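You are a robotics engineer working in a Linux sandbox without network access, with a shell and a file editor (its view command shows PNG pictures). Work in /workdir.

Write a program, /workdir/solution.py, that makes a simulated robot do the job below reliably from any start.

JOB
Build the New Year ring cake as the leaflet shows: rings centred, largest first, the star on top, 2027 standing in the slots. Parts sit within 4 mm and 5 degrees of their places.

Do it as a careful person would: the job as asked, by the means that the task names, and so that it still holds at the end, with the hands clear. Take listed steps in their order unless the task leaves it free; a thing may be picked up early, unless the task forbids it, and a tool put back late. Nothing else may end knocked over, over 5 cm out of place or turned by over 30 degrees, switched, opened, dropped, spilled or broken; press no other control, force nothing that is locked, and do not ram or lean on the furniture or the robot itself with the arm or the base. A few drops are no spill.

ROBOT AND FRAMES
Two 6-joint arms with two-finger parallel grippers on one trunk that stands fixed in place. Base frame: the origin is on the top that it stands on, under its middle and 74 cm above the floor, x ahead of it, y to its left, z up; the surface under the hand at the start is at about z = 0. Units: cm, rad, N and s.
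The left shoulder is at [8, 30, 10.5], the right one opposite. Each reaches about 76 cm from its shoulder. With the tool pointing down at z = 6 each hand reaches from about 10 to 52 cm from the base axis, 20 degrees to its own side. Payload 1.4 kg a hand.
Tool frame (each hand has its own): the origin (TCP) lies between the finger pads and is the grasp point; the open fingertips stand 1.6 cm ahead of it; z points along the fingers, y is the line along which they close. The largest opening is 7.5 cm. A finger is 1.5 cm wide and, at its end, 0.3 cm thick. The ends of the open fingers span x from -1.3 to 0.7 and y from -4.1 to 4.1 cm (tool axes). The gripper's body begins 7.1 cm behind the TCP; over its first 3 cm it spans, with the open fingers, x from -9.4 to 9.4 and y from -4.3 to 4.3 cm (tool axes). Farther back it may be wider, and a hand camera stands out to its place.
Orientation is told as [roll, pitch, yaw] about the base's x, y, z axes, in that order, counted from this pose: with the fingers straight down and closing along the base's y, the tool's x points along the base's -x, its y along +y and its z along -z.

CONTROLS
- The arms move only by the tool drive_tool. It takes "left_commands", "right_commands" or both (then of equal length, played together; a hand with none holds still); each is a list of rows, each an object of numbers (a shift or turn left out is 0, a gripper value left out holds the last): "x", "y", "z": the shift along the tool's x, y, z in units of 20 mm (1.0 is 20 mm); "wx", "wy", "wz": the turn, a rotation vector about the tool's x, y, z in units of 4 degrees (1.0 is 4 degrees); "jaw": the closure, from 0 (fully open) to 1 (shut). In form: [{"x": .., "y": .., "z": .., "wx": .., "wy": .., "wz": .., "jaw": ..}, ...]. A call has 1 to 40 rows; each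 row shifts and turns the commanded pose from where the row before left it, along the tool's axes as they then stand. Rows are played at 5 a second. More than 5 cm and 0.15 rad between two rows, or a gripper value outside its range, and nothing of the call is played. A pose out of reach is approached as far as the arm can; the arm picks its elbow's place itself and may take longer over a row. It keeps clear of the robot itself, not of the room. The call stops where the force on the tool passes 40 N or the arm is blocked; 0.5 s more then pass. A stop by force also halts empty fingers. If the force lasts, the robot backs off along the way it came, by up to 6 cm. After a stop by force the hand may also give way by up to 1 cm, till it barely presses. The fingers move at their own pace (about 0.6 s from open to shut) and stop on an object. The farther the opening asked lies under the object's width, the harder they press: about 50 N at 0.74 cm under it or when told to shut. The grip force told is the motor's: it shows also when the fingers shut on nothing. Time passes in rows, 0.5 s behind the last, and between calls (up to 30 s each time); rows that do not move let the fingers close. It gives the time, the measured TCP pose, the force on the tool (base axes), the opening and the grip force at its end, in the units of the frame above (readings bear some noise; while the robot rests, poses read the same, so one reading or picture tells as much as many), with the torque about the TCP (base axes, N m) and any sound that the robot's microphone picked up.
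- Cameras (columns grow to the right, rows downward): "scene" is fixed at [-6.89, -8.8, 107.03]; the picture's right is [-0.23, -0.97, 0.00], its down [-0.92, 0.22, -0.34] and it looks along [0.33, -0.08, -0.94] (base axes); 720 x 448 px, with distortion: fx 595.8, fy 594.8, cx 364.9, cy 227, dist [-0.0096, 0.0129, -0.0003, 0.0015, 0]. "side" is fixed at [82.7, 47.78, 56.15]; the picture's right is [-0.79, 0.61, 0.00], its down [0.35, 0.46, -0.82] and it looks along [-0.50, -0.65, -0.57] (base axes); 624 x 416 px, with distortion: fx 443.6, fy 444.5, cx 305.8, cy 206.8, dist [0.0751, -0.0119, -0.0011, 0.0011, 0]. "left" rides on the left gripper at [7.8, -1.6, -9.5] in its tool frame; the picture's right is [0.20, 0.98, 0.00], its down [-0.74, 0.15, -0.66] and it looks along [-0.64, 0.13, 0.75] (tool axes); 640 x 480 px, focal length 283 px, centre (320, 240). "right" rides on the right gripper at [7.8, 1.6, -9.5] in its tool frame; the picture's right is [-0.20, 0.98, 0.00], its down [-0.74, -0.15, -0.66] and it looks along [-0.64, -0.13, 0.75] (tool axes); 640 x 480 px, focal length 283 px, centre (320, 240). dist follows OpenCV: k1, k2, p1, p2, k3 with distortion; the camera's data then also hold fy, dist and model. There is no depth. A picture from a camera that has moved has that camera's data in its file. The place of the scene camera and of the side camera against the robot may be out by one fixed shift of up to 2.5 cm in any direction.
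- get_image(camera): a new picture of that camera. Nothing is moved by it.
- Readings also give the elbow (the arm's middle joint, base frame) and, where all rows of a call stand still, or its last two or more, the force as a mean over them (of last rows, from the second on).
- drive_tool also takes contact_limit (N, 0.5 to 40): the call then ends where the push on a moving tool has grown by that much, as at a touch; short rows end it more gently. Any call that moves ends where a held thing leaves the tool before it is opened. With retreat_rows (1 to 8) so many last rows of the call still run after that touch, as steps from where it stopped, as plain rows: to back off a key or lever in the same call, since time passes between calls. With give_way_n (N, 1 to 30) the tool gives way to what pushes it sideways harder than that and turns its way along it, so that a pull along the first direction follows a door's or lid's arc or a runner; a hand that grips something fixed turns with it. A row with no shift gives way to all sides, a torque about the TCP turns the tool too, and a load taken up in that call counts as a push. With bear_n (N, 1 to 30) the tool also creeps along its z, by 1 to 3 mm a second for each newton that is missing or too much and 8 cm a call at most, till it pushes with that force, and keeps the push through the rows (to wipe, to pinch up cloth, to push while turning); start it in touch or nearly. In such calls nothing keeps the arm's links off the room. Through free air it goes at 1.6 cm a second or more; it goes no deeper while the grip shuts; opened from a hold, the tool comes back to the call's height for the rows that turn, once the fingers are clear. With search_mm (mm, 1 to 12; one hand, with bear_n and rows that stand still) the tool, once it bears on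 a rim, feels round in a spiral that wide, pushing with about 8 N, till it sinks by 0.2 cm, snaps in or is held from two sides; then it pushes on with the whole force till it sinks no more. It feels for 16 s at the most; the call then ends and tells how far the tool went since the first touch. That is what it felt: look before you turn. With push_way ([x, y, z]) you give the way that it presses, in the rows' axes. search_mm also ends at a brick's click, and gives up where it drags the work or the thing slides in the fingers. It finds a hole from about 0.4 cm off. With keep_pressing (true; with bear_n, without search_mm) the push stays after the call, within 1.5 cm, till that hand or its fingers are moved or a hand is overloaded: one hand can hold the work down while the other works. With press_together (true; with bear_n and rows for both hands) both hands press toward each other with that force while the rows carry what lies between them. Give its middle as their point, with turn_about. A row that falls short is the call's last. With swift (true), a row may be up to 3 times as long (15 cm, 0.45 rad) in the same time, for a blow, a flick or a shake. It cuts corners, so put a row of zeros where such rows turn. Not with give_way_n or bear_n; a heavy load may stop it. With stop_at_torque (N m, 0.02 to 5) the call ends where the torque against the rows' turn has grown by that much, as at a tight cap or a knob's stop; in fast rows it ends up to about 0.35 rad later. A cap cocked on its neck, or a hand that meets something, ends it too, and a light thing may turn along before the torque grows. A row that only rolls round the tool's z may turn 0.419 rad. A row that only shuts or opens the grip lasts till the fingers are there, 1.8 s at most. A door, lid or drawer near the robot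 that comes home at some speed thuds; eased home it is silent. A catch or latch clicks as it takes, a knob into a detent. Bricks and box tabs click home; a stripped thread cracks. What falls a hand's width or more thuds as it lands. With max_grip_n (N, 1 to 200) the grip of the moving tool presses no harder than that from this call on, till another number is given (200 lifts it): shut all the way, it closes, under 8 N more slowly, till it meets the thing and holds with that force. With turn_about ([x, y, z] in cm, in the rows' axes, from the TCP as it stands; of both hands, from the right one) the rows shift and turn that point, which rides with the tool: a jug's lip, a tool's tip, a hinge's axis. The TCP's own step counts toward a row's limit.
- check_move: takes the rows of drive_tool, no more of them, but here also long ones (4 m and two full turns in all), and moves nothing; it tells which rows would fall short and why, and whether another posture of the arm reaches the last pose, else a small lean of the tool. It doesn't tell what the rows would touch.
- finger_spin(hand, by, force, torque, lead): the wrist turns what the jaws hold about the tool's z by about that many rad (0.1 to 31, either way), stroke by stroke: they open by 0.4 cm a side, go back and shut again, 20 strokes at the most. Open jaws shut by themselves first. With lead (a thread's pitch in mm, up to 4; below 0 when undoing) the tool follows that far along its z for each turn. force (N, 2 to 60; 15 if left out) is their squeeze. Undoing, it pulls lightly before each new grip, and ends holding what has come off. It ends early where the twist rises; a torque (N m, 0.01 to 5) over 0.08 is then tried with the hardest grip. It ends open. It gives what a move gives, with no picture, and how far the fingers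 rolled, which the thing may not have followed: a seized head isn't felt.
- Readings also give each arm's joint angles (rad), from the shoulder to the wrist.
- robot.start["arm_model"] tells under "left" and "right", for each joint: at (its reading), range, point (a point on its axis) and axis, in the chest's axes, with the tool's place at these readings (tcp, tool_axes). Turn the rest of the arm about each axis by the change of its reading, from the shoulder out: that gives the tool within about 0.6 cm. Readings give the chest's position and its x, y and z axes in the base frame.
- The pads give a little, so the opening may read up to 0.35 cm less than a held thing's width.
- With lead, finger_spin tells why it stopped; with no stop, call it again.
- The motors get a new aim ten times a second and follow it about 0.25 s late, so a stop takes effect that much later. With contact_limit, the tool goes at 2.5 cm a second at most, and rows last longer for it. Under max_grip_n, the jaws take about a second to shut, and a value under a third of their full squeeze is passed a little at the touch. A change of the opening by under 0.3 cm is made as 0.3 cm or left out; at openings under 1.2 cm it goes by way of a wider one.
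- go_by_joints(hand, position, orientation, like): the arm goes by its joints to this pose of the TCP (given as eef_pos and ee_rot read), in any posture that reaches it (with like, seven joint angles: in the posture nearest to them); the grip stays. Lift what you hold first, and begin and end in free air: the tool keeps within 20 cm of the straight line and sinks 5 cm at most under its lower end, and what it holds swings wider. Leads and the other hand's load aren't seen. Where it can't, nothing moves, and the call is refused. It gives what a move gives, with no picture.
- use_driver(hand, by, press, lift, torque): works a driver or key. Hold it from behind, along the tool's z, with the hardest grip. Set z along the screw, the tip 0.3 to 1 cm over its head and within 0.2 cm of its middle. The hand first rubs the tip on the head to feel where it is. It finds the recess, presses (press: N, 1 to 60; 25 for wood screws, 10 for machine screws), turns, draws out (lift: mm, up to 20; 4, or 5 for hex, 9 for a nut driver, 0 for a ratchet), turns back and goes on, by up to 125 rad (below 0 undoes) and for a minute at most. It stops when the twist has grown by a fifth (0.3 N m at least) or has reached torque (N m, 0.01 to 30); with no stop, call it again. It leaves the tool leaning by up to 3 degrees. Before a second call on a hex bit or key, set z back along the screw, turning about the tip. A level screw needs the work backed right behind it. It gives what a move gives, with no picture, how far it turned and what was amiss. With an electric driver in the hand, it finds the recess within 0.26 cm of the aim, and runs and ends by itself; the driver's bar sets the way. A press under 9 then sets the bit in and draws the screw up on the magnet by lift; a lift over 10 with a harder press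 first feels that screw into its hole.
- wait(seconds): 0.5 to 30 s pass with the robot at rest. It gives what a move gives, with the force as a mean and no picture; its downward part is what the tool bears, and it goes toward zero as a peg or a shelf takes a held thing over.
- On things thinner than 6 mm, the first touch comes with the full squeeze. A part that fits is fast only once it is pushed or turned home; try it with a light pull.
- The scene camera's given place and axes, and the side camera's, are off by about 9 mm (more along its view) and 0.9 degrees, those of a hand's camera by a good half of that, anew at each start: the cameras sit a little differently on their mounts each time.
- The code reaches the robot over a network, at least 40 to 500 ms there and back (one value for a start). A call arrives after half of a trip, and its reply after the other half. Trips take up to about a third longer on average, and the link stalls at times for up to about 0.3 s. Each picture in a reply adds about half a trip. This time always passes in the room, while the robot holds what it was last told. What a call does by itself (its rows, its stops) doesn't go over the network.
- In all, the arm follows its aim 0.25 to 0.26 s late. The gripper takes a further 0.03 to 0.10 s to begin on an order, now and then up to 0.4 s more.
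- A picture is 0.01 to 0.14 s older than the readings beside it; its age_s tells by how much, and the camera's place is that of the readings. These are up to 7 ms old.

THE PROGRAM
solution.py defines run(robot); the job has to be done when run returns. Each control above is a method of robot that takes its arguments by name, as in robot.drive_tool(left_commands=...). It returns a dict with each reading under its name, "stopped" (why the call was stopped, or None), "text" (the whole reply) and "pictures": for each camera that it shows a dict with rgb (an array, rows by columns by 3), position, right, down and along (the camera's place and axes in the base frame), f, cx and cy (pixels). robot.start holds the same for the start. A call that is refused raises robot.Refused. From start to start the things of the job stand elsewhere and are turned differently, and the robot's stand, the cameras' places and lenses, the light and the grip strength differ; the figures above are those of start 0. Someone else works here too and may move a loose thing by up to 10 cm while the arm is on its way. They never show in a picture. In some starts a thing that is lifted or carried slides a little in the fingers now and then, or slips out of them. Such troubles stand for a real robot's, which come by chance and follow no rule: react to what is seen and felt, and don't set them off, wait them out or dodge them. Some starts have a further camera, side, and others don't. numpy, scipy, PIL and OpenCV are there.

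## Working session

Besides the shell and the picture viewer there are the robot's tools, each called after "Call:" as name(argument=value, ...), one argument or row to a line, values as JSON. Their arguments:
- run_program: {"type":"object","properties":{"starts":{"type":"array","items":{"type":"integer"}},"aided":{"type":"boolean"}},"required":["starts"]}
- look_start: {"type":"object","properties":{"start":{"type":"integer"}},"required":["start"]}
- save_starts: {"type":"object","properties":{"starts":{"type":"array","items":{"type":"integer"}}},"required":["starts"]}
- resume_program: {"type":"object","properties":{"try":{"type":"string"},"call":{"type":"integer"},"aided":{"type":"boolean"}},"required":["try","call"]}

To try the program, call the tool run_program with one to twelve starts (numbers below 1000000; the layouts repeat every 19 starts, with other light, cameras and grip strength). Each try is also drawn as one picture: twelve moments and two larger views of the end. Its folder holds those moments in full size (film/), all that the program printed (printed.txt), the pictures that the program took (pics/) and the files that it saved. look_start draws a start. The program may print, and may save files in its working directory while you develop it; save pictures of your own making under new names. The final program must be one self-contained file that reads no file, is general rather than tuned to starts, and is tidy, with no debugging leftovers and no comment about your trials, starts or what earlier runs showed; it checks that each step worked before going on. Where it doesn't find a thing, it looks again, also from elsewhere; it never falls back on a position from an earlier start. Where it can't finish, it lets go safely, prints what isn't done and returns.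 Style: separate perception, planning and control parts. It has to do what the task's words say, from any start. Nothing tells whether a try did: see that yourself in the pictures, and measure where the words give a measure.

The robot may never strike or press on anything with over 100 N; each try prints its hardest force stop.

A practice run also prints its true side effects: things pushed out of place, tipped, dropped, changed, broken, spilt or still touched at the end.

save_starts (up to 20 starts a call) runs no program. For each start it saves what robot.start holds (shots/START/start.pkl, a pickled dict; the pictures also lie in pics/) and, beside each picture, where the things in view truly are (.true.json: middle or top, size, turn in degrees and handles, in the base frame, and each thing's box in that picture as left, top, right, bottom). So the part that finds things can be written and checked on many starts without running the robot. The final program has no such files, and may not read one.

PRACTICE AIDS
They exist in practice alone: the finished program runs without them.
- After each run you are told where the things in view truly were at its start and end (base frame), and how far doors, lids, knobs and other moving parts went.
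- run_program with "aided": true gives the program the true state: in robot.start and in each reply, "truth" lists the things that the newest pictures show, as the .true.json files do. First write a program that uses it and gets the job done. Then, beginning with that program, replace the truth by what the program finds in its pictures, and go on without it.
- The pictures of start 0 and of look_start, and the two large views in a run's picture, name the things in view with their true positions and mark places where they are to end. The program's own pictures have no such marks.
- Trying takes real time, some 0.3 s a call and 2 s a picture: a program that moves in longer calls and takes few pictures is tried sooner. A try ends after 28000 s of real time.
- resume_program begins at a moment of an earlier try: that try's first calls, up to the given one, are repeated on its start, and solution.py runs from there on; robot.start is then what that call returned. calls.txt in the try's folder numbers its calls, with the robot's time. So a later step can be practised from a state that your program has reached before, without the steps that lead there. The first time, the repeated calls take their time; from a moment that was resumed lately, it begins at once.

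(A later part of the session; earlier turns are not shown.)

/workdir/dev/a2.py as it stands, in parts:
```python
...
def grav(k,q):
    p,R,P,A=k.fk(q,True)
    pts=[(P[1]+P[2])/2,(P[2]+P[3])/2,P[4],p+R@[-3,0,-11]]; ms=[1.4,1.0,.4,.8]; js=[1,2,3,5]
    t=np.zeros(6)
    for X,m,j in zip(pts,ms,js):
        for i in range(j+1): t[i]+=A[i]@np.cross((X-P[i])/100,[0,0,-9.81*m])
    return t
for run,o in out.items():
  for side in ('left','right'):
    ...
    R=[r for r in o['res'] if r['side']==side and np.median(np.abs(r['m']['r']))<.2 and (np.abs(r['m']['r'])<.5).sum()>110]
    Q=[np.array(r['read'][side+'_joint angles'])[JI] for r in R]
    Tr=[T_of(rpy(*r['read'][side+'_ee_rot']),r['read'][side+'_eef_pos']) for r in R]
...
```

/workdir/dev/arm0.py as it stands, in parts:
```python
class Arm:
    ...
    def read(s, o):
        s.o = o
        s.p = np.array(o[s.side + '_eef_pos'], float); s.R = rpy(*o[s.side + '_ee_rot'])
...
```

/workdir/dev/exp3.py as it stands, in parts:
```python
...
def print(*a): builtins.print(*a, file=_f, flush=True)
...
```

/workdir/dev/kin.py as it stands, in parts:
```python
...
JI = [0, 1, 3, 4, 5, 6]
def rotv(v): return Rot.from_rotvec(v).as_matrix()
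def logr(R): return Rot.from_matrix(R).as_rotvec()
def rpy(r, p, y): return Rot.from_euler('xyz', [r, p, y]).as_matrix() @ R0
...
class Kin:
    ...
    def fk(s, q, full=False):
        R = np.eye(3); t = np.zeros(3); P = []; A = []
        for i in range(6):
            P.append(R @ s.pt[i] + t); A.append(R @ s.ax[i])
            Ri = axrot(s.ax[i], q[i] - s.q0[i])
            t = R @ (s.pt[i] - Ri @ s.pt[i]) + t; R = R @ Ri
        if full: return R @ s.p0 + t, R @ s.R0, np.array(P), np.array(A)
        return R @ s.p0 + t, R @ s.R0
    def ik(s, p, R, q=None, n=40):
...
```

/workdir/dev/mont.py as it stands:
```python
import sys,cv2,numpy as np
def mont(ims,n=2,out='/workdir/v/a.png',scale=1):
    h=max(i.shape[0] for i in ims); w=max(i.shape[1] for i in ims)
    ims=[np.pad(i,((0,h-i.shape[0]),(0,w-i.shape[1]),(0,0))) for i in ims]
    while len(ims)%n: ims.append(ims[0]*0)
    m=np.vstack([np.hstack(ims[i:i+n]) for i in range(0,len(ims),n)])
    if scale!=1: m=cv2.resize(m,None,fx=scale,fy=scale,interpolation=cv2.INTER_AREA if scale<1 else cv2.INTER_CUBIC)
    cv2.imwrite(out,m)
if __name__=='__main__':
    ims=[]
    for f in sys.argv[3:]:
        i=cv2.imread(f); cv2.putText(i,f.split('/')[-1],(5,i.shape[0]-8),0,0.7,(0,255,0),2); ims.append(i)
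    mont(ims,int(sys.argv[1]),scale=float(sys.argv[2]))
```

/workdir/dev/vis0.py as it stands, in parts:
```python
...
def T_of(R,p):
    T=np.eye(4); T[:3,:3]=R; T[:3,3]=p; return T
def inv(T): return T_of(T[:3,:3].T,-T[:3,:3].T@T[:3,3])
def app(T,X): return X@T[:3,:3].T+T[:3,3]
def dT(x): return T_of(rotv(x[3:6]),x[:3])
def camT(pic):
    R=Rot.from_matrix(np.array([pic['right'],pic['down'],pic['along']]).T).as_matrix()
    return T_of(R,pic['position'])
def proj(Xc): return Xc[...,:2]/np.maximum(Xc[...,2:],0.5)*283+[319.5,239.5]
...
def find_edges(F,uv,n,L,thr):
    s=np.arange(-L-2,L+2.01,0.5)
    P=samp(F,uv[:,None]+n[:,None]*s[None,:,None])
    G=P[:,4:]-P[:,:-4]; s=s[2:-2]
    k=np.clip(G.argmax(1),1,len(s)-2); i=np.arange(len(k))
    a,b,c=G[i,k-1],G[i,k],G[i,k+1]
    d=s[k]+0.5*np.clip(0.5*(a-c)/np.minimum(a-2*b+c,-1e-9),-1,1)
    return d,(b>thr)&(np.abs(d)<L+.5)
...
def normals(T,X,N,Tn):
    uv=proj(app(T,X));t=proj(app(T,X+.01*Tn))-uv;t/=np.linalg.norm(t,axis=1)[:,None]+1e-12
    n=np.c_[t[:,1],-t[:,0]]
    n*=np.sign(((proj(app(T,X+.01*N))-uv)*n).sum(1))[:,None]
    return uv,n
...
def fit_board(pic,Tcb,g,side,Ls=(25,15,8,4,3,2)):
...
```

View /workdir/v/a.png

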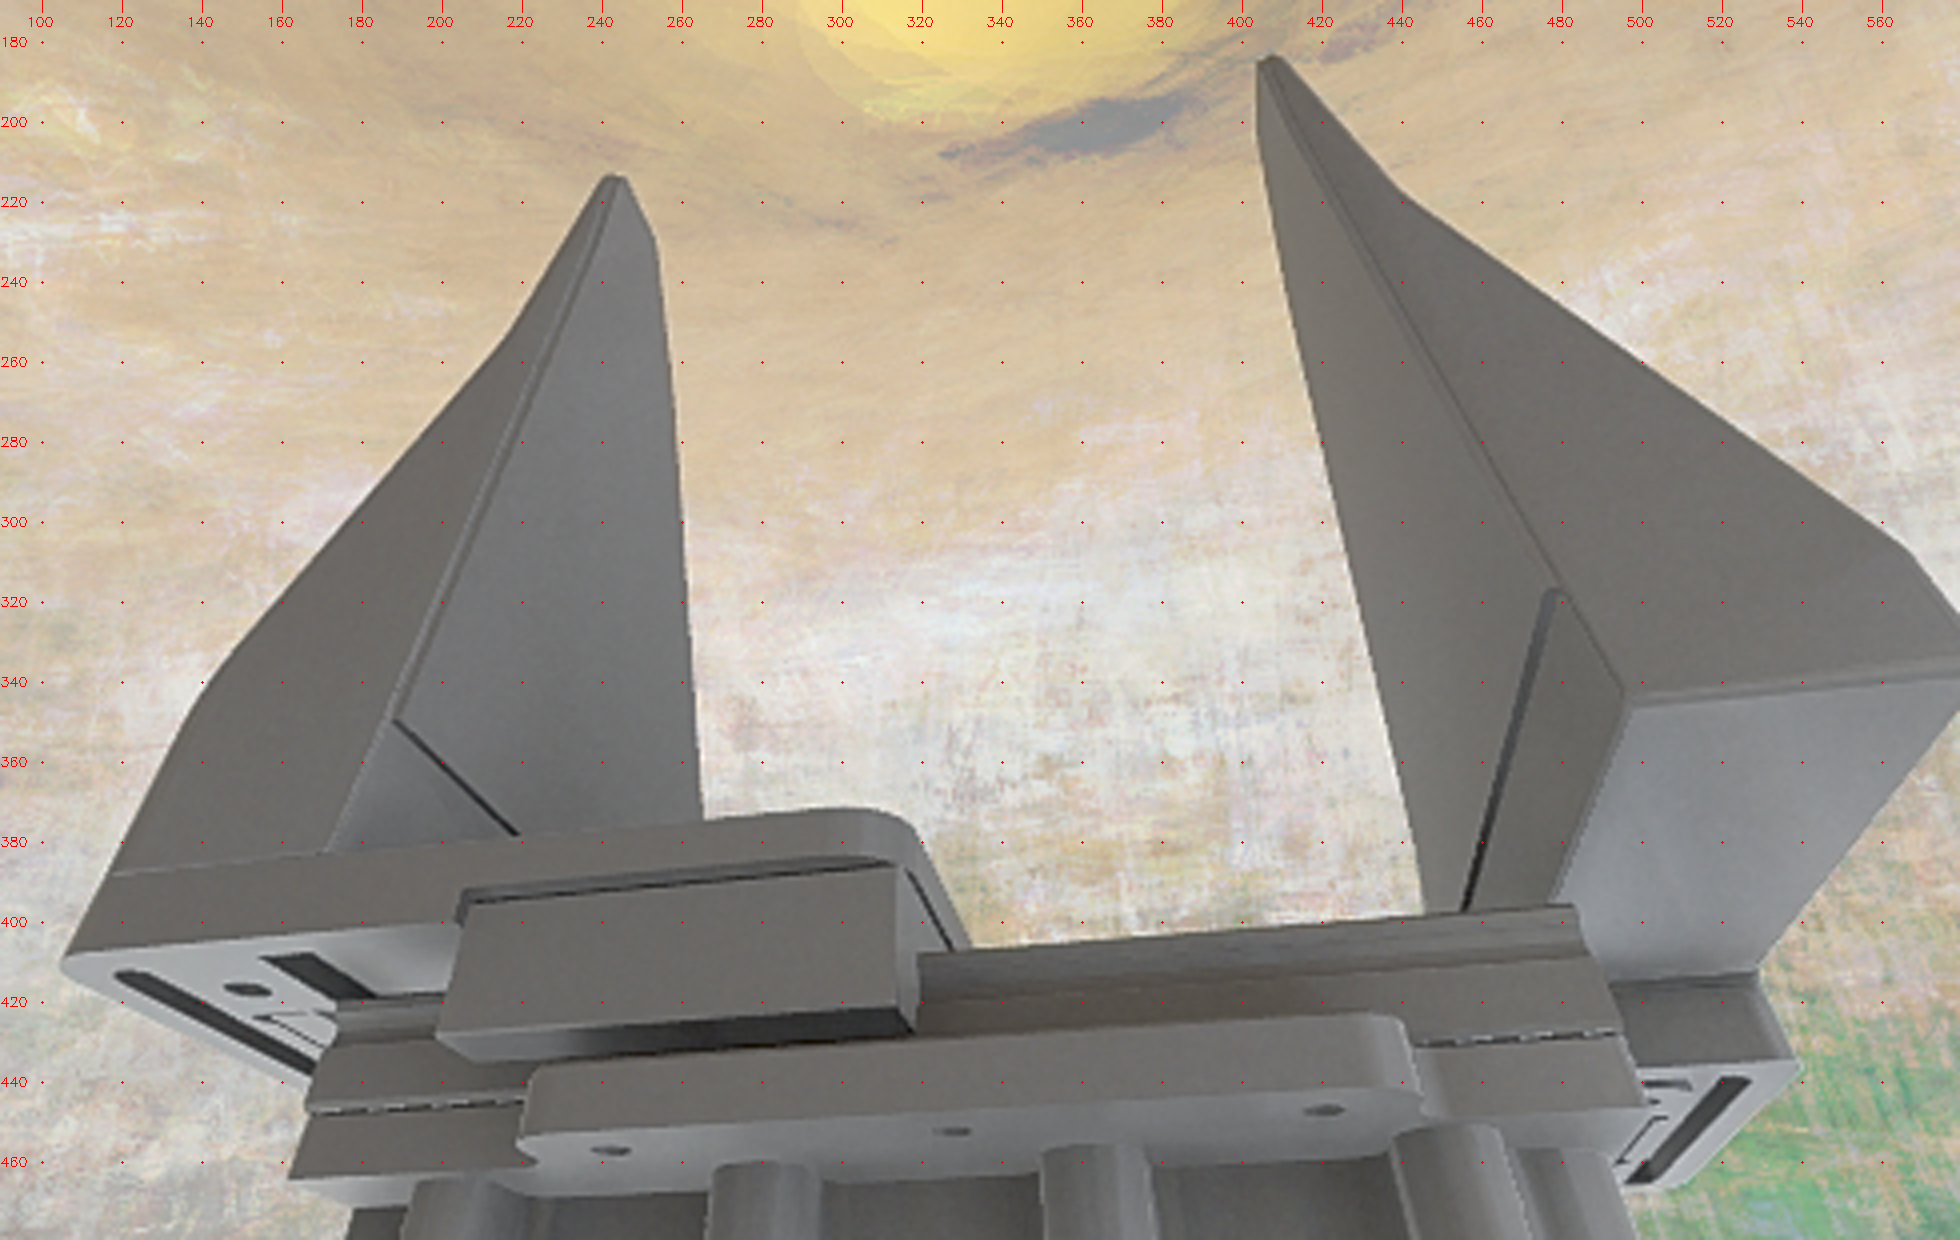

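```bash
cd /workdir/dev; cat > a4.py <<'EOF'
from vis0 import *
np.set_printoptions(precision=2,suppress=True,linewidth=170)
def nominal(d,side):
    return inv(T_of(rpy(*d[side+'_ee_rot']),d[side+'_eef_pos']))@camT(d['pictures'][side])
S=[pickle.load(open(f'../shots/{s}/start.pkl','rb')) for s in range(19)]
Mn={}
for side in ('left','right'):
    Ms=[nominal(d,side) for d in S]
    Mn[side]=T_of(Rot.from_matrix([m[:3,:3] for m in Ms]).mean().as_matrix(),np.mean([m[:3,3] for m in Ms],0))
    print(Mn[side].round(4).tolist(),np.std([m[:3,3] for m in Ms],0))
pairs=[((245.5,214),(404,185)),((239.5,214),(410,184)),((217,253),(440,217)),((140,343),(567,307)),((253.5,230),(404,203)),((265,373),(440,375))]
V=[]
for a,b in pairs:
    f=lambda X:np.r_[proj(app(inv(Mn['right']),X*[1,-1,1]-[0,3.75,0]+[0,0,0]))-a,proj(app(inv(Mn['right']),X+[0,3.75,0]))-b]
    V.append(least_squares(f,np.zeros(3)).x)
V=np.array(V);print(V)
V[:,1]-=V[0,1];V[[0,4,5],1]=0
V=np.array([[.6,0,1.55],[.6,.28,1.55],[.9,.62,-.6],[1.9,2.3,-4.6],[-.5,0,1.4],[-3.2,0,-4.6]])
# first guess by a joint fit of the hand-picked points with a mount shift
def f(x):
    W=V+x[6:].reshape(-1,3);Ti=inv(Mn['right']@dT(x[:6]))
    r=[np.r_[proj(app(Ti,X*[1,-1,1]-[0,3.75,0]))-a,proj(app(Ti,X+[0,3.75,0]))-b] for X,(a,b) in zip(W,pairs)]
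    return np.r_[np.ravel(r),x[:6]/[.3,.3,.3,.005,.005,.005],W[[0,4,5],1]*50,x[6:]/2]
s=least_squares(f,np.zeros(24));V=V+s.x[6:].reshape(-1,3);print(V,s.x[:6],np.abs(s.fun[:24]).max())
E=[(0,1,2),(1,2,6),(2,3,14),(0,4,4),(4,5,14)]
def pts(V,w):
    X=[];Tn=[];N=[]
    for sg in (-1,1):
        for a,b,n in E:
            u=(np.arange(n)+.5)/n*.8+.1
            P=V[a]+u[:,None]*(V[b]-V[a]);X.append((P+[0,w/2,0])*[1,sg,1]);Tn.append(np.tile((V[b]-V[a])*[1,sg,1],(n,1)))
            N.append(np.tile([0,0,1.] if (a,b)==(0,1) else [0,sg*(1. if a in(1,2) else -1.),0],(n,1)))
    return np.vstack(X),np.vstack(Tn),np.vstack(N)
def lum(rgb): return cv2.GaussianBlur(rgb.max(2).astype('f4'),(0,0),.6)
def fit(items,M,V):
    F=[lum(r) for r,w in items]
    for L in (25,12,6,3,2):
        ms=[]
        for Fi,(r,w) in zip(F,items):
            X,Tn,N=pts(V,w);uv,n=normals(inv(M),X,N,Tn)
            d,ok=find_edges(np.log(np.minimum(Fi,130)+10) if L>5 else Fi,uv,n,L,.1 if L>5 else 15)
            ms.append((w,ok,n[ok],(uv+n*d[:,None])[ok]))
        g=lambda x:np.r_[np.concatenate([((proj(app(inv(M@dT(x)),pts(V,w)[0][ok]))-t)*n).sum(1) for w,ok,n,t in ms]),x[3:]/(.002 if L>5 else .05)]
        s=least_squares(g,np.zeros(6),loss='cauchy',f_scale=max(.4,L/6),x_scale=[1,1,1,.1,.1,.1]);M=M@dT(s.x)
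    return M,ms,s.fun
G=[(side,[(d['pictures'][side]['rgb'],7.5)]) for d in S for side in ('left','right')]
for run in ['004_start2','004_start3','004_start11']:
    D=pickle.load(open(f'../runs/{run}/log.pkl','rb'))
    for side in ('left','right'):
        L=[e for e in D['log'] if e['side']==side]
        G.append((side,[(e['pic']['rgb'],e['read'][side+'_gripper_width']) for e in L[-14:] if e['read'][side+'_gripper_width']>4]))
for it in range(3):
    R=[(side,)+fit(items,Mn[side],V) for side,items in G]
    R=[r for r in R if (np.abs(r[3])<.7).mean()>.6]
    def h(x):
        W=V+x[:18].reshape(-1,3);o=[W[[0,4,5],1]*100,x[:18]*3];P={w:pts(W,w)[0] for r in R for w,*_ in r[2]}
        for i,(side,M,ms,_) in enumerate(R):
            Mi=M@dT(x[18+6*i:24+6*i]);Ti=inv(Mi)
            o+=[((proj(app(Ti,P[w][ok]))-t)*n).sum(1) for w,ok,n,t in ms]
            d=inv(Mn[side])@Mi;o.append(np.r_[d[:3,3]/.4,logr(d[:3,:3])/.006]*.3)
        return np.concatenate(o)
    s=least_squares(h,np.zeros(18+6*len(R)),loss='cauchy',f_scale=.5,max_nfev=8,x_scale='jac');V=V+s.x[:18].reshape(-1,3)
    print(len(R),np.median(np.abs(s.fun)))
print(V)
Dm=np.array([np.r_[M[:3,3]-Mn[side][:3,3],np.degrees(logr(Mn[side][:3,:3].T@M[:3,:3]))] for side,M,_,_ in R]);print(Dm.mean(0),Dm.std(0),np.abs(Dm).max(0));print(Dm[-6:])
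pickle.dump((V,Mn),open('finger.pkl','wb'))
EOF
time python3 a4.py
```

```text
[[0.2031, -0.7381, -0.6434, 7.7953], [0.9792, 0.1533, 0.1332, -1.626], [0.0003, -0.6571, 0.7538, -9.3774], [0.0, 0.0, 0.0, 1.0]] [0.12 0.1  0.02]
[[-0.2026, -0.7383, -0.6433, 7.7706], [0.9793, -0.1527, -0.1332, 1.6081], [0.0001, -0.657, 0.7539, -9.4277], [0.0, 0.0, 0.0, 1.0]] [0.04 0.02 0.05]
[[-0.59  0.66  3.62]
 [-0.46  0.92  3.46]
 [-0.7   1.59  0.72]
 [-2.58  5.11 -3.  ]
 [-1.85  0.67  3.74]
 [-7.94  1.01 -2.63]]
[[ 0.81 -0.01  1.52]
 [ 1.17  0.06  1.01]
 [ 0.81  0.7  -1.03]
 [-0.6   3.52 -4.19]
 [-0.22 -0.01  1.59]
 [-4.65  0.02 -4.06]] [-0.   -0.05 -0.05 -0.   -0.02 -0.01] 7.580742194932668
42 0.2761015686379801
44 0.214836686132487
44 0.1646806627645402
[[ 0.79 -0.03  1.51]
 [ 0.95  0.18  1.44]
 [ 0.58  0.86 -0.8 ]
 [-0.17  3.48 -5.16]
 [-0.21 -0.16  1.16]
 [-5.07  0.25 -3.4 ]]
[-0.01  0.25  0.05  0.3  -0.49  0.07] [0.51 0.8  0.49 1.19 3.43 0.92] [1.11 1.77 1.08 4.7  6.08 2.26]
[[ 0.31 -0.3  -0.41 -0.04  2.23  0.65]
 [-0.59  0.35  0.12  4.13 -0.74  0.37]
 [-0.41  0.18 -0.03  0.98  1.96  1.08]
 [-0.05  0.56 -0.05 -0.15 -3.49 -0.31]
 [ 0.3  -0.28 -0.53  0.34  2.6   0.87]
 [ 0.42  1.06  1.08 -3.33 -6.08 -2.26]]
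real	3m14.724s
user	3m17.082s
sys	0m0.640s
```

```bash
cd /workdir/dev; cat > a4.py <<'EOF'
from vis0 import *
from mont import mont
np.set_printoptions(precision=2,suppress=True,linewidth=170)
S=[pickle.load(open(f'../shots/{s}/start.pkl','rb')) for s in range(19)]
Rr=Rot.from_matrix([[-0.2028,-0.7382,-0.6433],[0.9792,-0.153,-0.1332],[0.0001,-0.657,0.7539]]).as_matrix()
Mn={'right':T_of(Rr,[7.8,1.6,-9.45]),'left':T_of(np.diag([1,-1,1])@Rr@np.diag([-1,1,1]),[7.8,-1.6,-9.45])}
# vertices: 0 tip inner,1 tip outer,2 knee,3 shoulder,4 heel,5 back; far finger then near finger
px={0:[(-1,7.5,245.5,214),(1,7.5,404,185),(1,0,322,199.5)],1:[(-1,7.5,239.5,214),(1,7.5,410,184),(-1,0,318.5,200),(1,0,325.5,199)],
2:[(-1,7.5,217,253),(1,7.5,440,217),(-1,0,310,240),(1,0,340,237)],3:[(-1,7.5,140,343),(1,7.5,567,307),(1,1.5,441,320),(-1,1.5,240,334)],
4:[(-1,7.5,253.5,230),(1,7.5,404,203)],5:[(-1,7.5,265,373),(1,7.5,440,375)]}
V=[]
for i in range(6):
    f=lambda X:np.r_[np.concatenate([(proj(app(inv(Mn['right']),(X+[0,w/2,0])*[1,sg,1]))-(u,v))*([1,1] if (i<5 or sg<0) else [0,0]) for sg,w,u,v in px[i]]),X[1]*100*(i in(0,4,5))]
    s=least_squares(f,np.zeros(3));V.append(s.x);print(s.x,s.fun)
V=np.array(V)
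E=[(0,1,2),(1,2,6),(2,3,14),(0,4,4),(4,5,14)]
def pts(V,w):
    X=[];Tn=[];N=[]
    for sg in (-1,1):
        for a,b,n in E:
            u=(np.arange(n)+.5)/n*.8+.1
            P=V[a]+u[:,None]*(V[b]-V[a]);X.append((P+[0,w/2,0])*[1,sg,1]);Tn.append(np.tile((V[b]-V[a])*[1,sg,1],(n,1)))
            N.append(np.tile([0,0,1.] if (a,b)==(0,1) else [0,sg*(1. if a in(1,2) else -1.),0],(n,1)))
    return np.vstack(X),np.vstack(Tn),np.vstack(N)
def lum(rgb): return cv2.GaussianBlur(rgb.max(2).astype('f4'),(0,0),.6)
def fit(items,M,V,Ls):
    F=[lum(r) for r,w in items];M0=M
    for L in Ls:
        ms=[]
        for Fi,(r,w) in zip(F,items):
            X,Tn,N=pts(V,w);uv,n=normals(inv(M),X,N,Tn)
            d,ok=find_edges(np.log(np.minimum(Fi,130)+10) if L>5 else Fi,uv,n,L,.1 if L>5 else 15)
            ms.append((w,ok,n[ok],(uv+n*d[:,None])[ok],X[ok]))
        XX,nn,tt=[np.vstack([m[i] for m in ms]) for i in (4,2,3)]
        k=6 if L<5 else 3
        g=lambda x:((proj(app(inv(M@dT(np.r_[x,np.zeros(6-k)])),XX))-tt)*nn).sum(1)
        s=least_squares(g,np.zeros(k),loss='cauchy',f_scale=max(.4,L/6),x_scale=[1,1,1,.1,.1,.1][:k]);M=M@dT(np.r_[s.x,np.zeros(6-k)])
    return M,ms,s.fun
G=[]
for run in ['004_start2','004_start3','004_start11']:
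    D=pickle.load(open(f'../runs/{run}/log.pkl','rb'))
    for side in ('left','right'):
        L=[e for e in D['log'] if e['side']==side]
        G.append((side,[(e['pic']['rgb'],e['read'][side+'_gripper_width']) for e in L[-12:] if e['read'][side+'_gripper_width']>4]))
Ms=[Mn[s] for s,_ in G]
for it in range(3):
    R=[(side,)+fit(items,M,V,(25,12,6,6) if it==0 else (6,3)) for (side,items),M in zip(G,Ms)]
    def h(x):
        W=V+x[:18].reshape(-1,3);o=[W[[0,4,5],1]*300,x[:18]*3];P={w:pts(W,w)[0] for w in set(w for r in R for w,*_ in r[2])}
        for i,(side,M,ms,_) in enumerate(R):
            Mi=M@dT(x[18+6*i:24+6*i]);Ti=inv(Mi)
            o+=[((proj(app(Ti,P[w][ok]))-t)*n).sum(1) for w,ok,n,t,_ in ms]
        o=np.concatenate(o);o=np.sign(o)*.5*np.sqrt(np.log1p((o/.5)**2))
        d=[inv(Mn[r[0]])@r[1]@dT(x[18+6*i:24+6*i]) for i,r in enumerate(R)]
        return np.r_[o,np.ravel([np.r_[e[:3,3]/.4,logr(e[:3,:3])/.006] for e in d])*.5]
    s=least_squares(h,np.zeros(18+6*len(R)),max_nfev=12,x_scale='jac');V=V+s.x[:18].reshape(-1,3)
    Ms=[r[1]@dT(s.x[18+6*i:24+6*i]) for i,r in enumerate(R)]
    print(len(R),np.median(np.abs(s.fun)))
print(V)
print(np.array([np.r_[(inv(Mn[side])@M)[:3,3],np.degrees(logr(Mn[side][:3,:3].T@M[:3,:3]))] for (side,_),M in zip(G,Ms)]))
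R=[(side,)+fit([(d['pictures'][side]['rgb'],7.5)],Mn[side],V,(25,12,6,6,3,2)) for d in S for side in ('left','right')]
print([round(float((np.abs(r[3])<.7).sum()/80),2) for r in R])
Dm=np.array([np.r_[M[:3,3]-Mn[side][:3,3],np.degrees(logr(Mn[side][:3,:3].T@M[:3,:3]))] for side,M,_,r in R if (np.abs(r)<.7).sum()>55]);print(len(Dm),Dm.mean(0),Dm.std(0),np.abs(Dm).max(0))
pickle.dump((V,Mn),open('finger.pkl','wb'))
EOF
time python3 a4.py
```

```text
[0.47 0.02 2.  ] [-1.9  -0.55 -6.26  1.47 -3.8   0.89  1.9 ]
[0.39 0.33 2.15] [-0.48 -0.04 -6.15  1.08 -6.93  1.25 -0.68 -0.07  0.  ]
[ 0.23  0.83 -0.48] [ -0.24   1.    -8.2    3.25 -10.61   1.03  -1.55  -2.1    0.  ]
[-0.53  3.1  -4.3 ] [ -0.21   7.23 -21.23  -2.5    1.71  -3.89 -24.04   7.65   0.  ]
[-0.51  0.01  1.92] [-2.86 -0.57 -5.66  1.83  0.75]
[-5.13 -0.   -3.42] [ 0.  0. -0. -0. -0.]
6 0.23296417738740172
6 0.14752602532087433
6 0.13883419713666567
[[ 0.24  0.07  2.09]
 [ 0.39  0.3   2.01]
 [ 0.47  0.75 -0.83]
 [ 0.47  2.66 -5.35]
 [-0.86 -0.03  1.72]
 [-5.23  0.22 -3.3 ]]
[[ 0.28  0.02 -0.2  -0.21 -0.35 -0.04]
 [ 0.45 -0.46  0.77  0.47  0.05  0.26]
 [ 0.46  0.2   0.69  0.11 -0.15  0.38]
 [-0.12  0.01  0.23 -0.51 -0.2   0.4 ]
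 [ 0.31  0.09 -0.28  0.14  0.01  0.22]
 [-0.05 -0.02 -0.91  0.15  0.25  0.05]]
[0.89, 0.95, 0.84, 0.96, 0.91, 0.97, 0.86, 0.97, 0.93, 0.96, 0.91, 0.93, 0.93, 0.97, 0.91, 0.96, 0.97, 0.93, 0.91, 0.91, 0.88, 0.95, 0.82, 0.97, 0.8, 0.95, 0.86, 0.91, 0.89, 0.95, 0.97, 0.95, 0.78, 0.96, 0.71, 0.97, 0.89, 0.9]
38 [-0.05  0.14  0.25 -0.12 -0.08  0.13] [0.44 0.31 0.52 0.38 0.33 0.29] [1.11 0.82 1.47 0.89 1.07 0.68]
real	0m9.825s
user	0m12.687s
sys	0m0.404s
```

```bash
cd /workdir/dev; cat > a5.py <<'EOF'
from vis0 import *
import vis0
np.set_printoptions(precision=2,suppress=True,linewidth=170)
src=open('a4.py').read()
exec(src[src.index('E=[(0,1,2)'):src.index('G=[]')])
fitf=fit
V,Mn=pickle.load(open('finger.pkl','rb'))
exec(open('a2.py').read().split('for run,o')[0].split("'rb'))")[1])
g=(8.7,2.5,0.92)
def lin(rgb): return ((rgb/255.)**2.2*255).astype('f4')
def warm2(rgb):
    f=lin(rgb); h=rgb.astype('f4')
    return cv2.GaussianBlur((f[...,0]-f[...,2]),(0,0),0.7), cv2.GaussianBlur((h[...,0]-h[...,2])/(h[...,0]+h[...,2]+20),(0,0),0.7)
vis0.warm=warm2
sets=[]
for run in ['004_start2','004_start3','004_start11','005_start16']:
  D=pickle.load(open(f'../runs/{run}/log.pkl','rb'))
  B=[t for t in D['start']['truth'] if 'board' in t['name']][0]
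  Tb=T_of(rotv([0,0,np.radians(B['yaw']+90)]),[*B['centre'][:2],0])
  for side in ('left','right'):
    L=[e for e in D['log'] if e['side']==side and e['tag']!='jaw']
    M,_,r=fitf([(e['pic']['rgb'],7.5) for e in L[-8:]],Mn[side],V,(25,12,6,6,3,2))
    k=Kin(D['start'],side)
    for e in L:
        q=np.array(e['read'][side+'_joint angles'])[JI]
        e['q']=k.ik(np.array(e['read'][side+'_eef_pos']),rpy(*e['read'][side+'_ee_rot']),q)[0]; e['G']=grav(k,e['q'])
    sets.append(dict(run=run,side=side,L=L,M=M,k=k,Tb=Tb,x=np.zeros(26),truth=D['start']['truth']))
sig=np.r_[[.03]*3,[.003]*3,[.05]*6,[.004]*6,.03,.03,.005,[.01]*5]
def tool(s,x,e):
    p,R=s['k'].fk(e['q']+x[6:12]+x[12:18]*e['G']+np.r_[0,x[21:26]]*np.tanh(e['G']/.05)); return T_of(R,p)
def model(s,x,e,gz=np.zeros(3)):
    return dT(np.r_[x[18:20],0,0,0,x[20]])@tool(s,x,e)@dT(np.r_[gz,0,0,0])@s['M']@dT(x[:6])
def resid(s,x,gz):
    o=[]
    for e in s['L']:
        if 'T' in e:
            d=inv(e['T'])@inv(model(s,x,e,gz))@s['Tb']; o.append(e['W']@np.r_[d[:3,3],logr(d[:3,:3])])
    return np.ravel(o)
gz=np.zeros(3)
for it in range(3):
    for s in sets:
        for e in s['L']:
            e.pop('T',0)
            try: T,m=fit_board(e['pic'],inv(model(s,s['x'],e,gz))@s['Tb'],g,s['side'],(25,15,8,4,3,2) if it==0 else (8,4,3,2))
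            except Exception: continue
            ok=np.abs(m['r'])<.6
            if ok.sum()>(110 if it==0 else 60) and np.median(np.abs(m['r']))<.25:
                f=lambda x:((proj(app(T@dT(x),m['X'][ok]))-m['tg'][ok])*m['n'][ok]).sum(1)
                J=np.array([(f(d*1e-5)-f(d*0))/1e-5 for d in np.eye(6)]).T
                C=np.linalg.inv(J.T@J/1.**2+1e-6*np.eye(6))+np.diag([.03]*3+[.001]*3)**2
                e['T']=T;e['W']=np.linalg.cholesky(np.linalg.inv(C)).T
    def F(y): return np.concatenate([np.r_[resid(s,y[3+26*i:29+26*i],y[:3]),y[3+26*i:29+26*i]/sig] for i,s in enumerate(sets)]+[y[:3]/.3])
    if it==2:
        r=least_squares(F,np.r_[gz,np.ravel([s['x'] for s in sets])],x_scale=np.r_[[.3]*3,np.tile(sig,len(sets))],loss='soft_l1',f_scale=2,max_nfev=6);gz=r.x[:3]
        for i,s in enumerate(sets): s['x']=r.x[3+26*i:29+26*i]
    else:
        for s in sets: s['x']=least_squares(lambda x:np.r_[resid(s,x,gz),x/sig],s['x'],x_scale=sig,loss='soft_l1',f_scale=2).x
print('gauge',gz)
for s in sets:
    E=[];x=s['x']
    for e in s['L']:
        e['Tm']=model(s,x,e,gz)
        if 'T' in e:
            Tt=s['Tb']@inv(e['T']);tip=np.array([0,0,13.]);E.append(np.r_[10*(app(Tt,tip)-app(e['Tm'],tip)),np.degrees(logr(Tt[:3,:3]@e['Tm'][:3,:3].T))])
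    if E: print(s['run'],s['side'],len(E),'med',np.median(np.abs(E),0),'chi',np.sqrt(np.mean(resid(s,x,gz)**2)).round(2),'\n   m',x[:3],np.degrees(x[3:6]),'off',np.degrees(x[6:12]),'comp',np.degrees(x[13:17]),'play',np.degrees(x[21:]))
pickle.dump(sets[-2:],open('s16.pkl','wb'))
EOF
time python3 a5.py
```

```text
gauge [ 0.21  0.04 -0.35]
004_start2 left 13 med [0.55 0.42 0.31 0.12 0.12 0.09] chi 1.76 
   m [-0.04  0.01  0.  ] [ 0.18 -0.04  0.53] off [-0.1  -0.26  1.13 -1.11 -0.84  0.13] comp [ 0.03 -0.1   0.38  0.04] play [-0.01  0.04  0.32  0.02  0.24]
004_start2 right 27 med [0.51 0.48 0.6  0.07 0.12 0.08] chi 1.83 
   m [ 0.2  -0.1  -1.37] [-0.92  0.54 -1.81] off [ 2.96 -0.11 -0.88 -3.01  1.54  1.4 ] comp [ 0.04  0.26 -0.11  0.56] play [-0.   -0.03 -0.09 -0.03  0.24]
004_start3 left 14 med [0.62 0.52 0.52 0.1  0.09 0.06] chi 2.88 
   m [-0.01 -0.02  0.  ] [ 0.26 -0.29 -0.06] off [-0.81  1.66 -0.09  2.3   2.03  0.6 ] comp [-0.07 -0.06 -0.05 -0.06] play [ 0.06 -0.    0.09  0.02  0.43]
004_start3 right 25 med [0.45 0.39 0.35 0.14 0.11 0.11] chi 1.52 
   m [0.01 0.   0.01] [ 0.12  0.01 -0.03] off [-1.03 -0.16  1.05  0.04  1.14  0.47] comp [ 0.   -0.03  0.33 -0.15] play [-0.01  0.04  0.66 -0.1   0.24]
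004_start11 left 14 med [0.28 0.3  0.41 0.08 0.06 0.11] chi 1.63 
   m [-0.02  0.   -0.02] [0.13 0.03 0.35] off [ 1.02 -0.74  0.97 -2.14  0.73 -1.51] comp [ 0.05  0.01  0.29 -0.01] play [-0.03  0.04  0.15  0.02  0.08]
004_start11 right 30 med [0.66 0.8  0.99 0.17 0.16 0.14] chi 2.48 
   m [0.03 0.05 0.04] [ 0.3   0.07 -0.17] off [-1.02  0.2   0.58  1.14  0.7  -1.31] comp [0.02 0.03 0.04 0.32] play [0.01 0.02 0.04 0.01 0.06]
005_start16 left 3 med [0.6  0.84 0.89 0.07 0.16 0.3 ] chi 2.0 
   m [-0.03 -0.02 -0.02] [ 0.39 -0.03  0.27] off [ 0.27  0.07  0.27 -1.08 -0.85  1.09] comp [ 0.05  0.02  0.01 -0.  ] play [ 0.    0.01 -0.04 -0.32  0.02]
005_start16 right 14 med [0.6  0.53 1.05 0.31 0.23 0.29] chi 1.67 
   m [ 0.01  0.01 -0.02] [-0.02  0.07 -0.06] off [-2.11  0.05 -0.91  1.16 -0.31 -1.81] comp [0.   0.45 0.48 0.04] play [ 0.   -0.04  0.04 -0.03  0.  ]
real	0m54.304s
user	0m54.456s
sys	0m0.240s
```

```bash
cd /workdir/dev; cat > a6.py <<'EOF'
from vis0 import *
from mont import mont
sl,sr=pickle.load(open('s16.pkl','rb'))
def cam(s,e,best=True): return s['Tb']@inv(e['T']) if ('T' in e and best) else e['Tm']
def rect(e,Tc,O,U,Vv,ur,vr,res,grid=1):
    u=np.arange(*ur,1/res);v=np.arange(vr[1],vr[0],-1/res)
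    X=np.array(O)+u[None,:,None]*np.array(U)+v[:,None,None]*np.array(Vv)
    uv=proj(app(inv(Tc),X)).astype('f4')
    im=cv2.remap(e['pic']['rgb'][:,:,::-1].copy(),uv[...,0],uv[...,1],cv2.INTER_CUBIC)
    for a in np.arange(np.ceil(ur[0]),ur[1],grid):
        x=int(round((a-ur[0])*res));cv2.putText(im,'%g'%a,(x-5,12),0,.4,(0,255,0),1)
        for b in np.arange(np.ceil(vr[0]),vr[1],grid): cv2.circle(im,(x,int(round((vr[1]-b)*res))),1,(0,0,255),-1)
    for b in np.arange(np.ceil(vr[0]),vr[1],grid): cv2.putText(im,'%g'%b,(0,int(round((vr[1]-b)*res))+4),0,.4,(0,255,0),1)
    return im
if __name__=='__main__':
    ims=[]
    for i,z in ((1,1.9),(1,.92),(2,1.9),(3,1.9),(3,.92)):
        e=sr['L'][i];Tc=cam(sr,e);print(i,'T' in e,(Tc[:3,3]-[41.5,-21,0]).round(1))
        ims.append(rect(e,Tc,[41.5,-21,z],[0,-1,0],[1,0,0],(-11.5,11.5),(-12.6,-8),70))
    mont(ims,1)
EOF
python3 a6.py
```

```text
1 True [-14.7  -1.8  17.6]
1 True [-14.7  -1.8  17.6]
2 True [-11.3  -7.   16.5]
3 True [-8.5  6.6 16.3]
3 True [-8.5  6.6 16.3]
```

View /workdir/v/a.png

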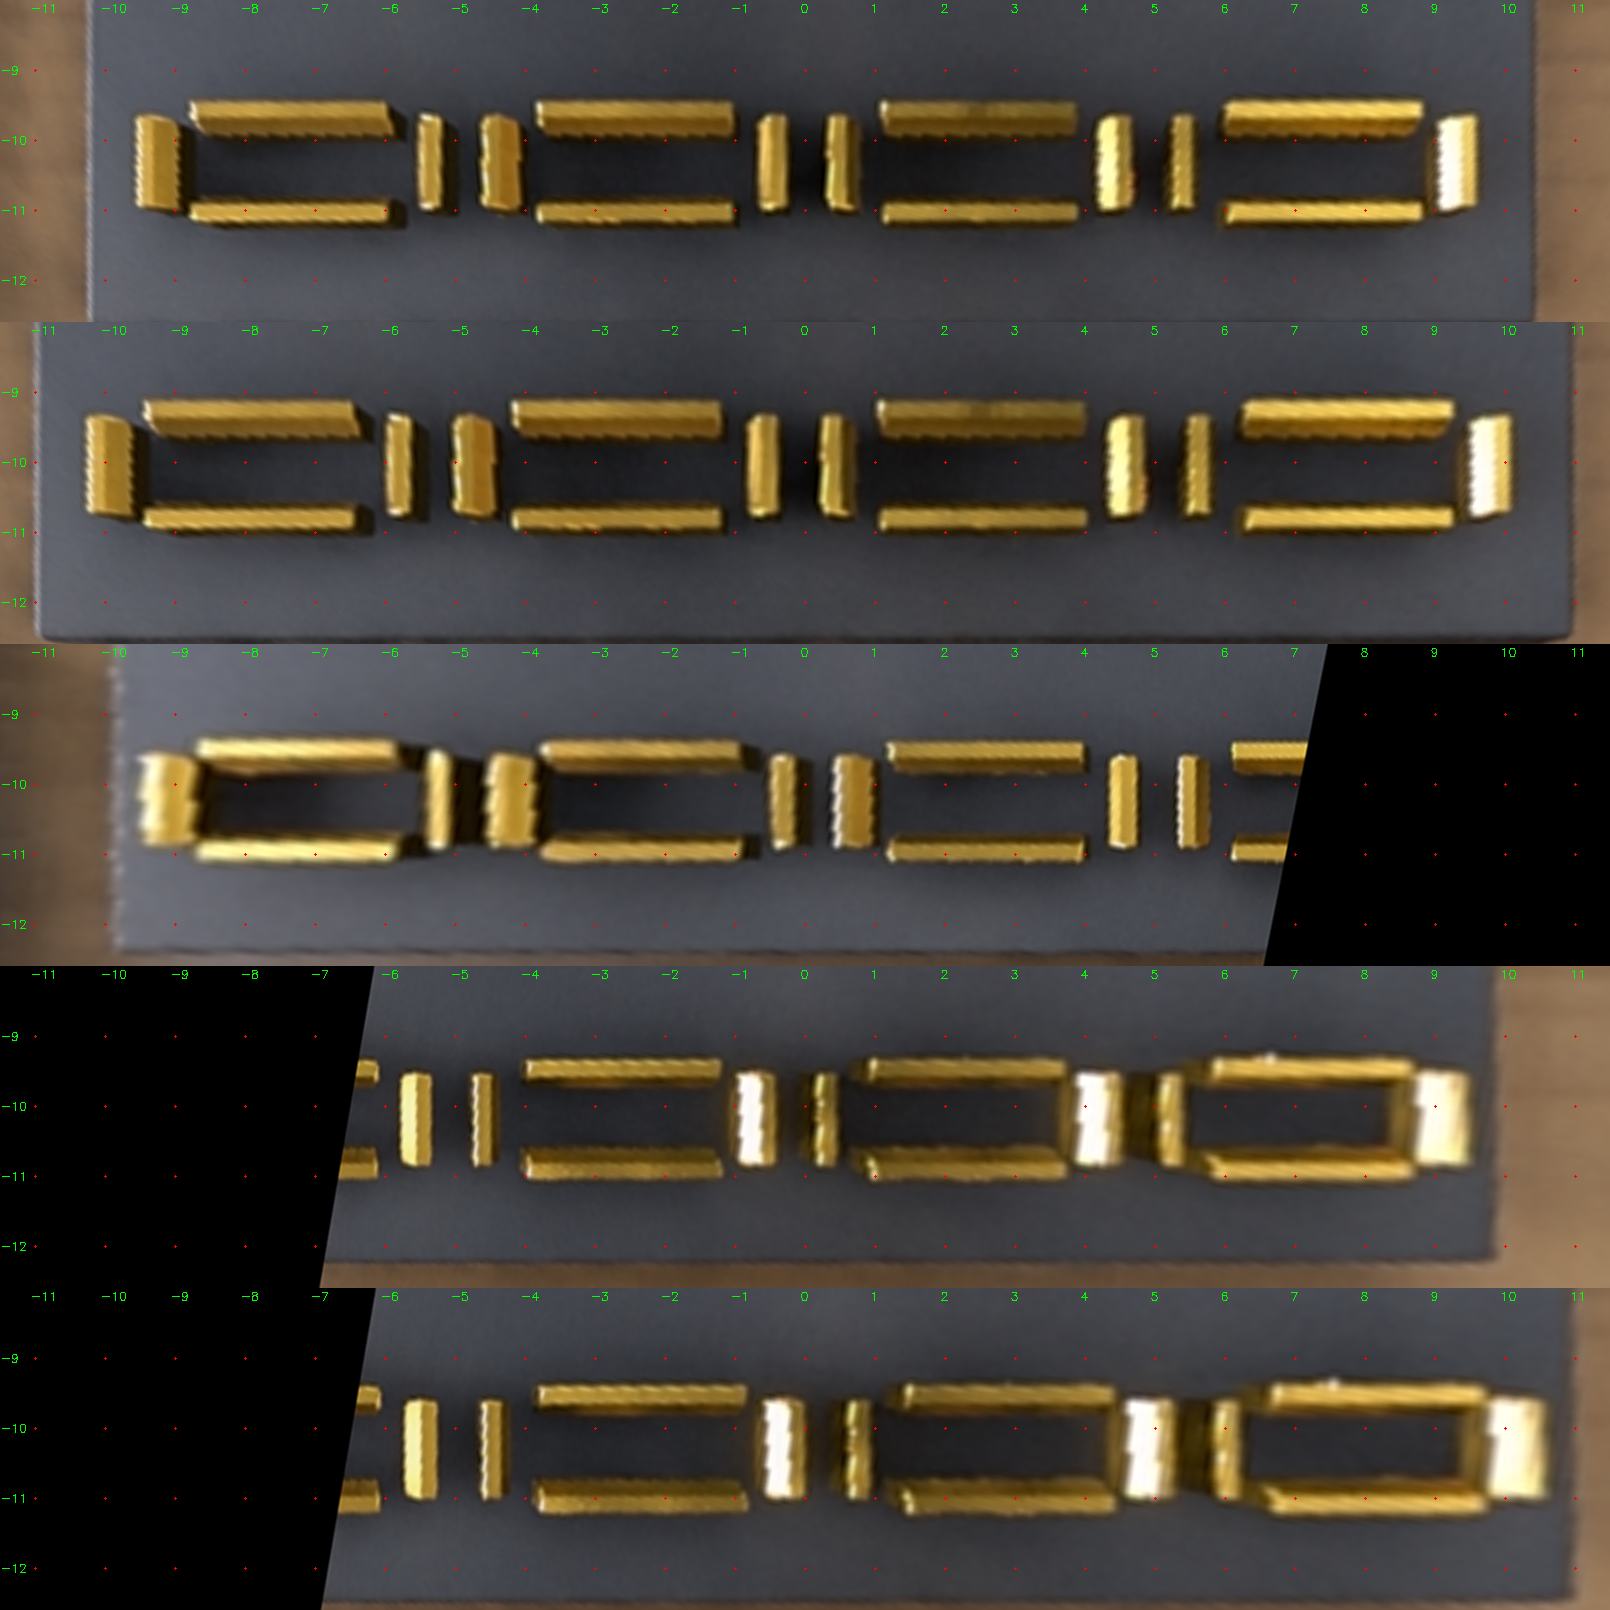

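```bash
cd /workdir/dev; cat > a7.py <<'EOF'
from a6 import *
ims=[]
U=[np.sin(np.radians(1)),-1,0]
for s,i,c in ((sr,13,(24.9,-11.4)),(sr,11,(24.9,-11.4)),(sr,13,(25.0,-17.4)),(sr,6,(25.0,-17.4)),(sr,7,(25.1,-23.4)),(sr,7,(25.3,-29.4))):
    e=s['L'][i];Tc=cam(s,e,False);print(i,(Tc[:3,3]-[*c,0]).round(1))
    ims.append(rect(e,Tc,[c[0]-.4,c[1],0],U,[0,0,1],(-3,3),(0,8),75))
for s,i in((sr,13),(sr,12),(sr,11),(sr,14)):
    e=s['L'][i];Tc=cam(s,e,False);print(i,(Tc[:3,3]-[24.4,-2,0]).round(1))
    ims.append(rect(e,Tc,[24.4-.3,-2,0],[0,-1,0],[0,0,1],(-3,3),(0,8),75))
for s,i in((sl,1),(sl,0)):
    e=s['L'][i];Tc=cam(s,e,False);print(i,(Tc[:3,3]-[24.4,-2,0]).round(1))
    ims.append(rect(e,Tc,[24.4,-2,0] if i else [24.9,-9.7,0],[-1,0,0],[0,0,1],(-3,3),(0,8),75))
mont(ims,4)
EOF
python3 a7.py
```

```text
13 [-19.3   5.1  11.7]
11 [-12.5  -0.8  11.5]
13 [-19.4  11.1  11.7]
6 [-12.8  -0.1  19.2]
7 [-11.3   0.1  20.5]
7 [-11.5   6.1  20.5]
13 [-18.8  -4.3  11.7]
12 [-14.1   1.6  13.1]
11 [-12.  -10.2  11.5]
14 [-7.7 -2.  16.7]
1 [-5.8 15.8 10.4]
0 [ 1.7  3.5 14.9]
```

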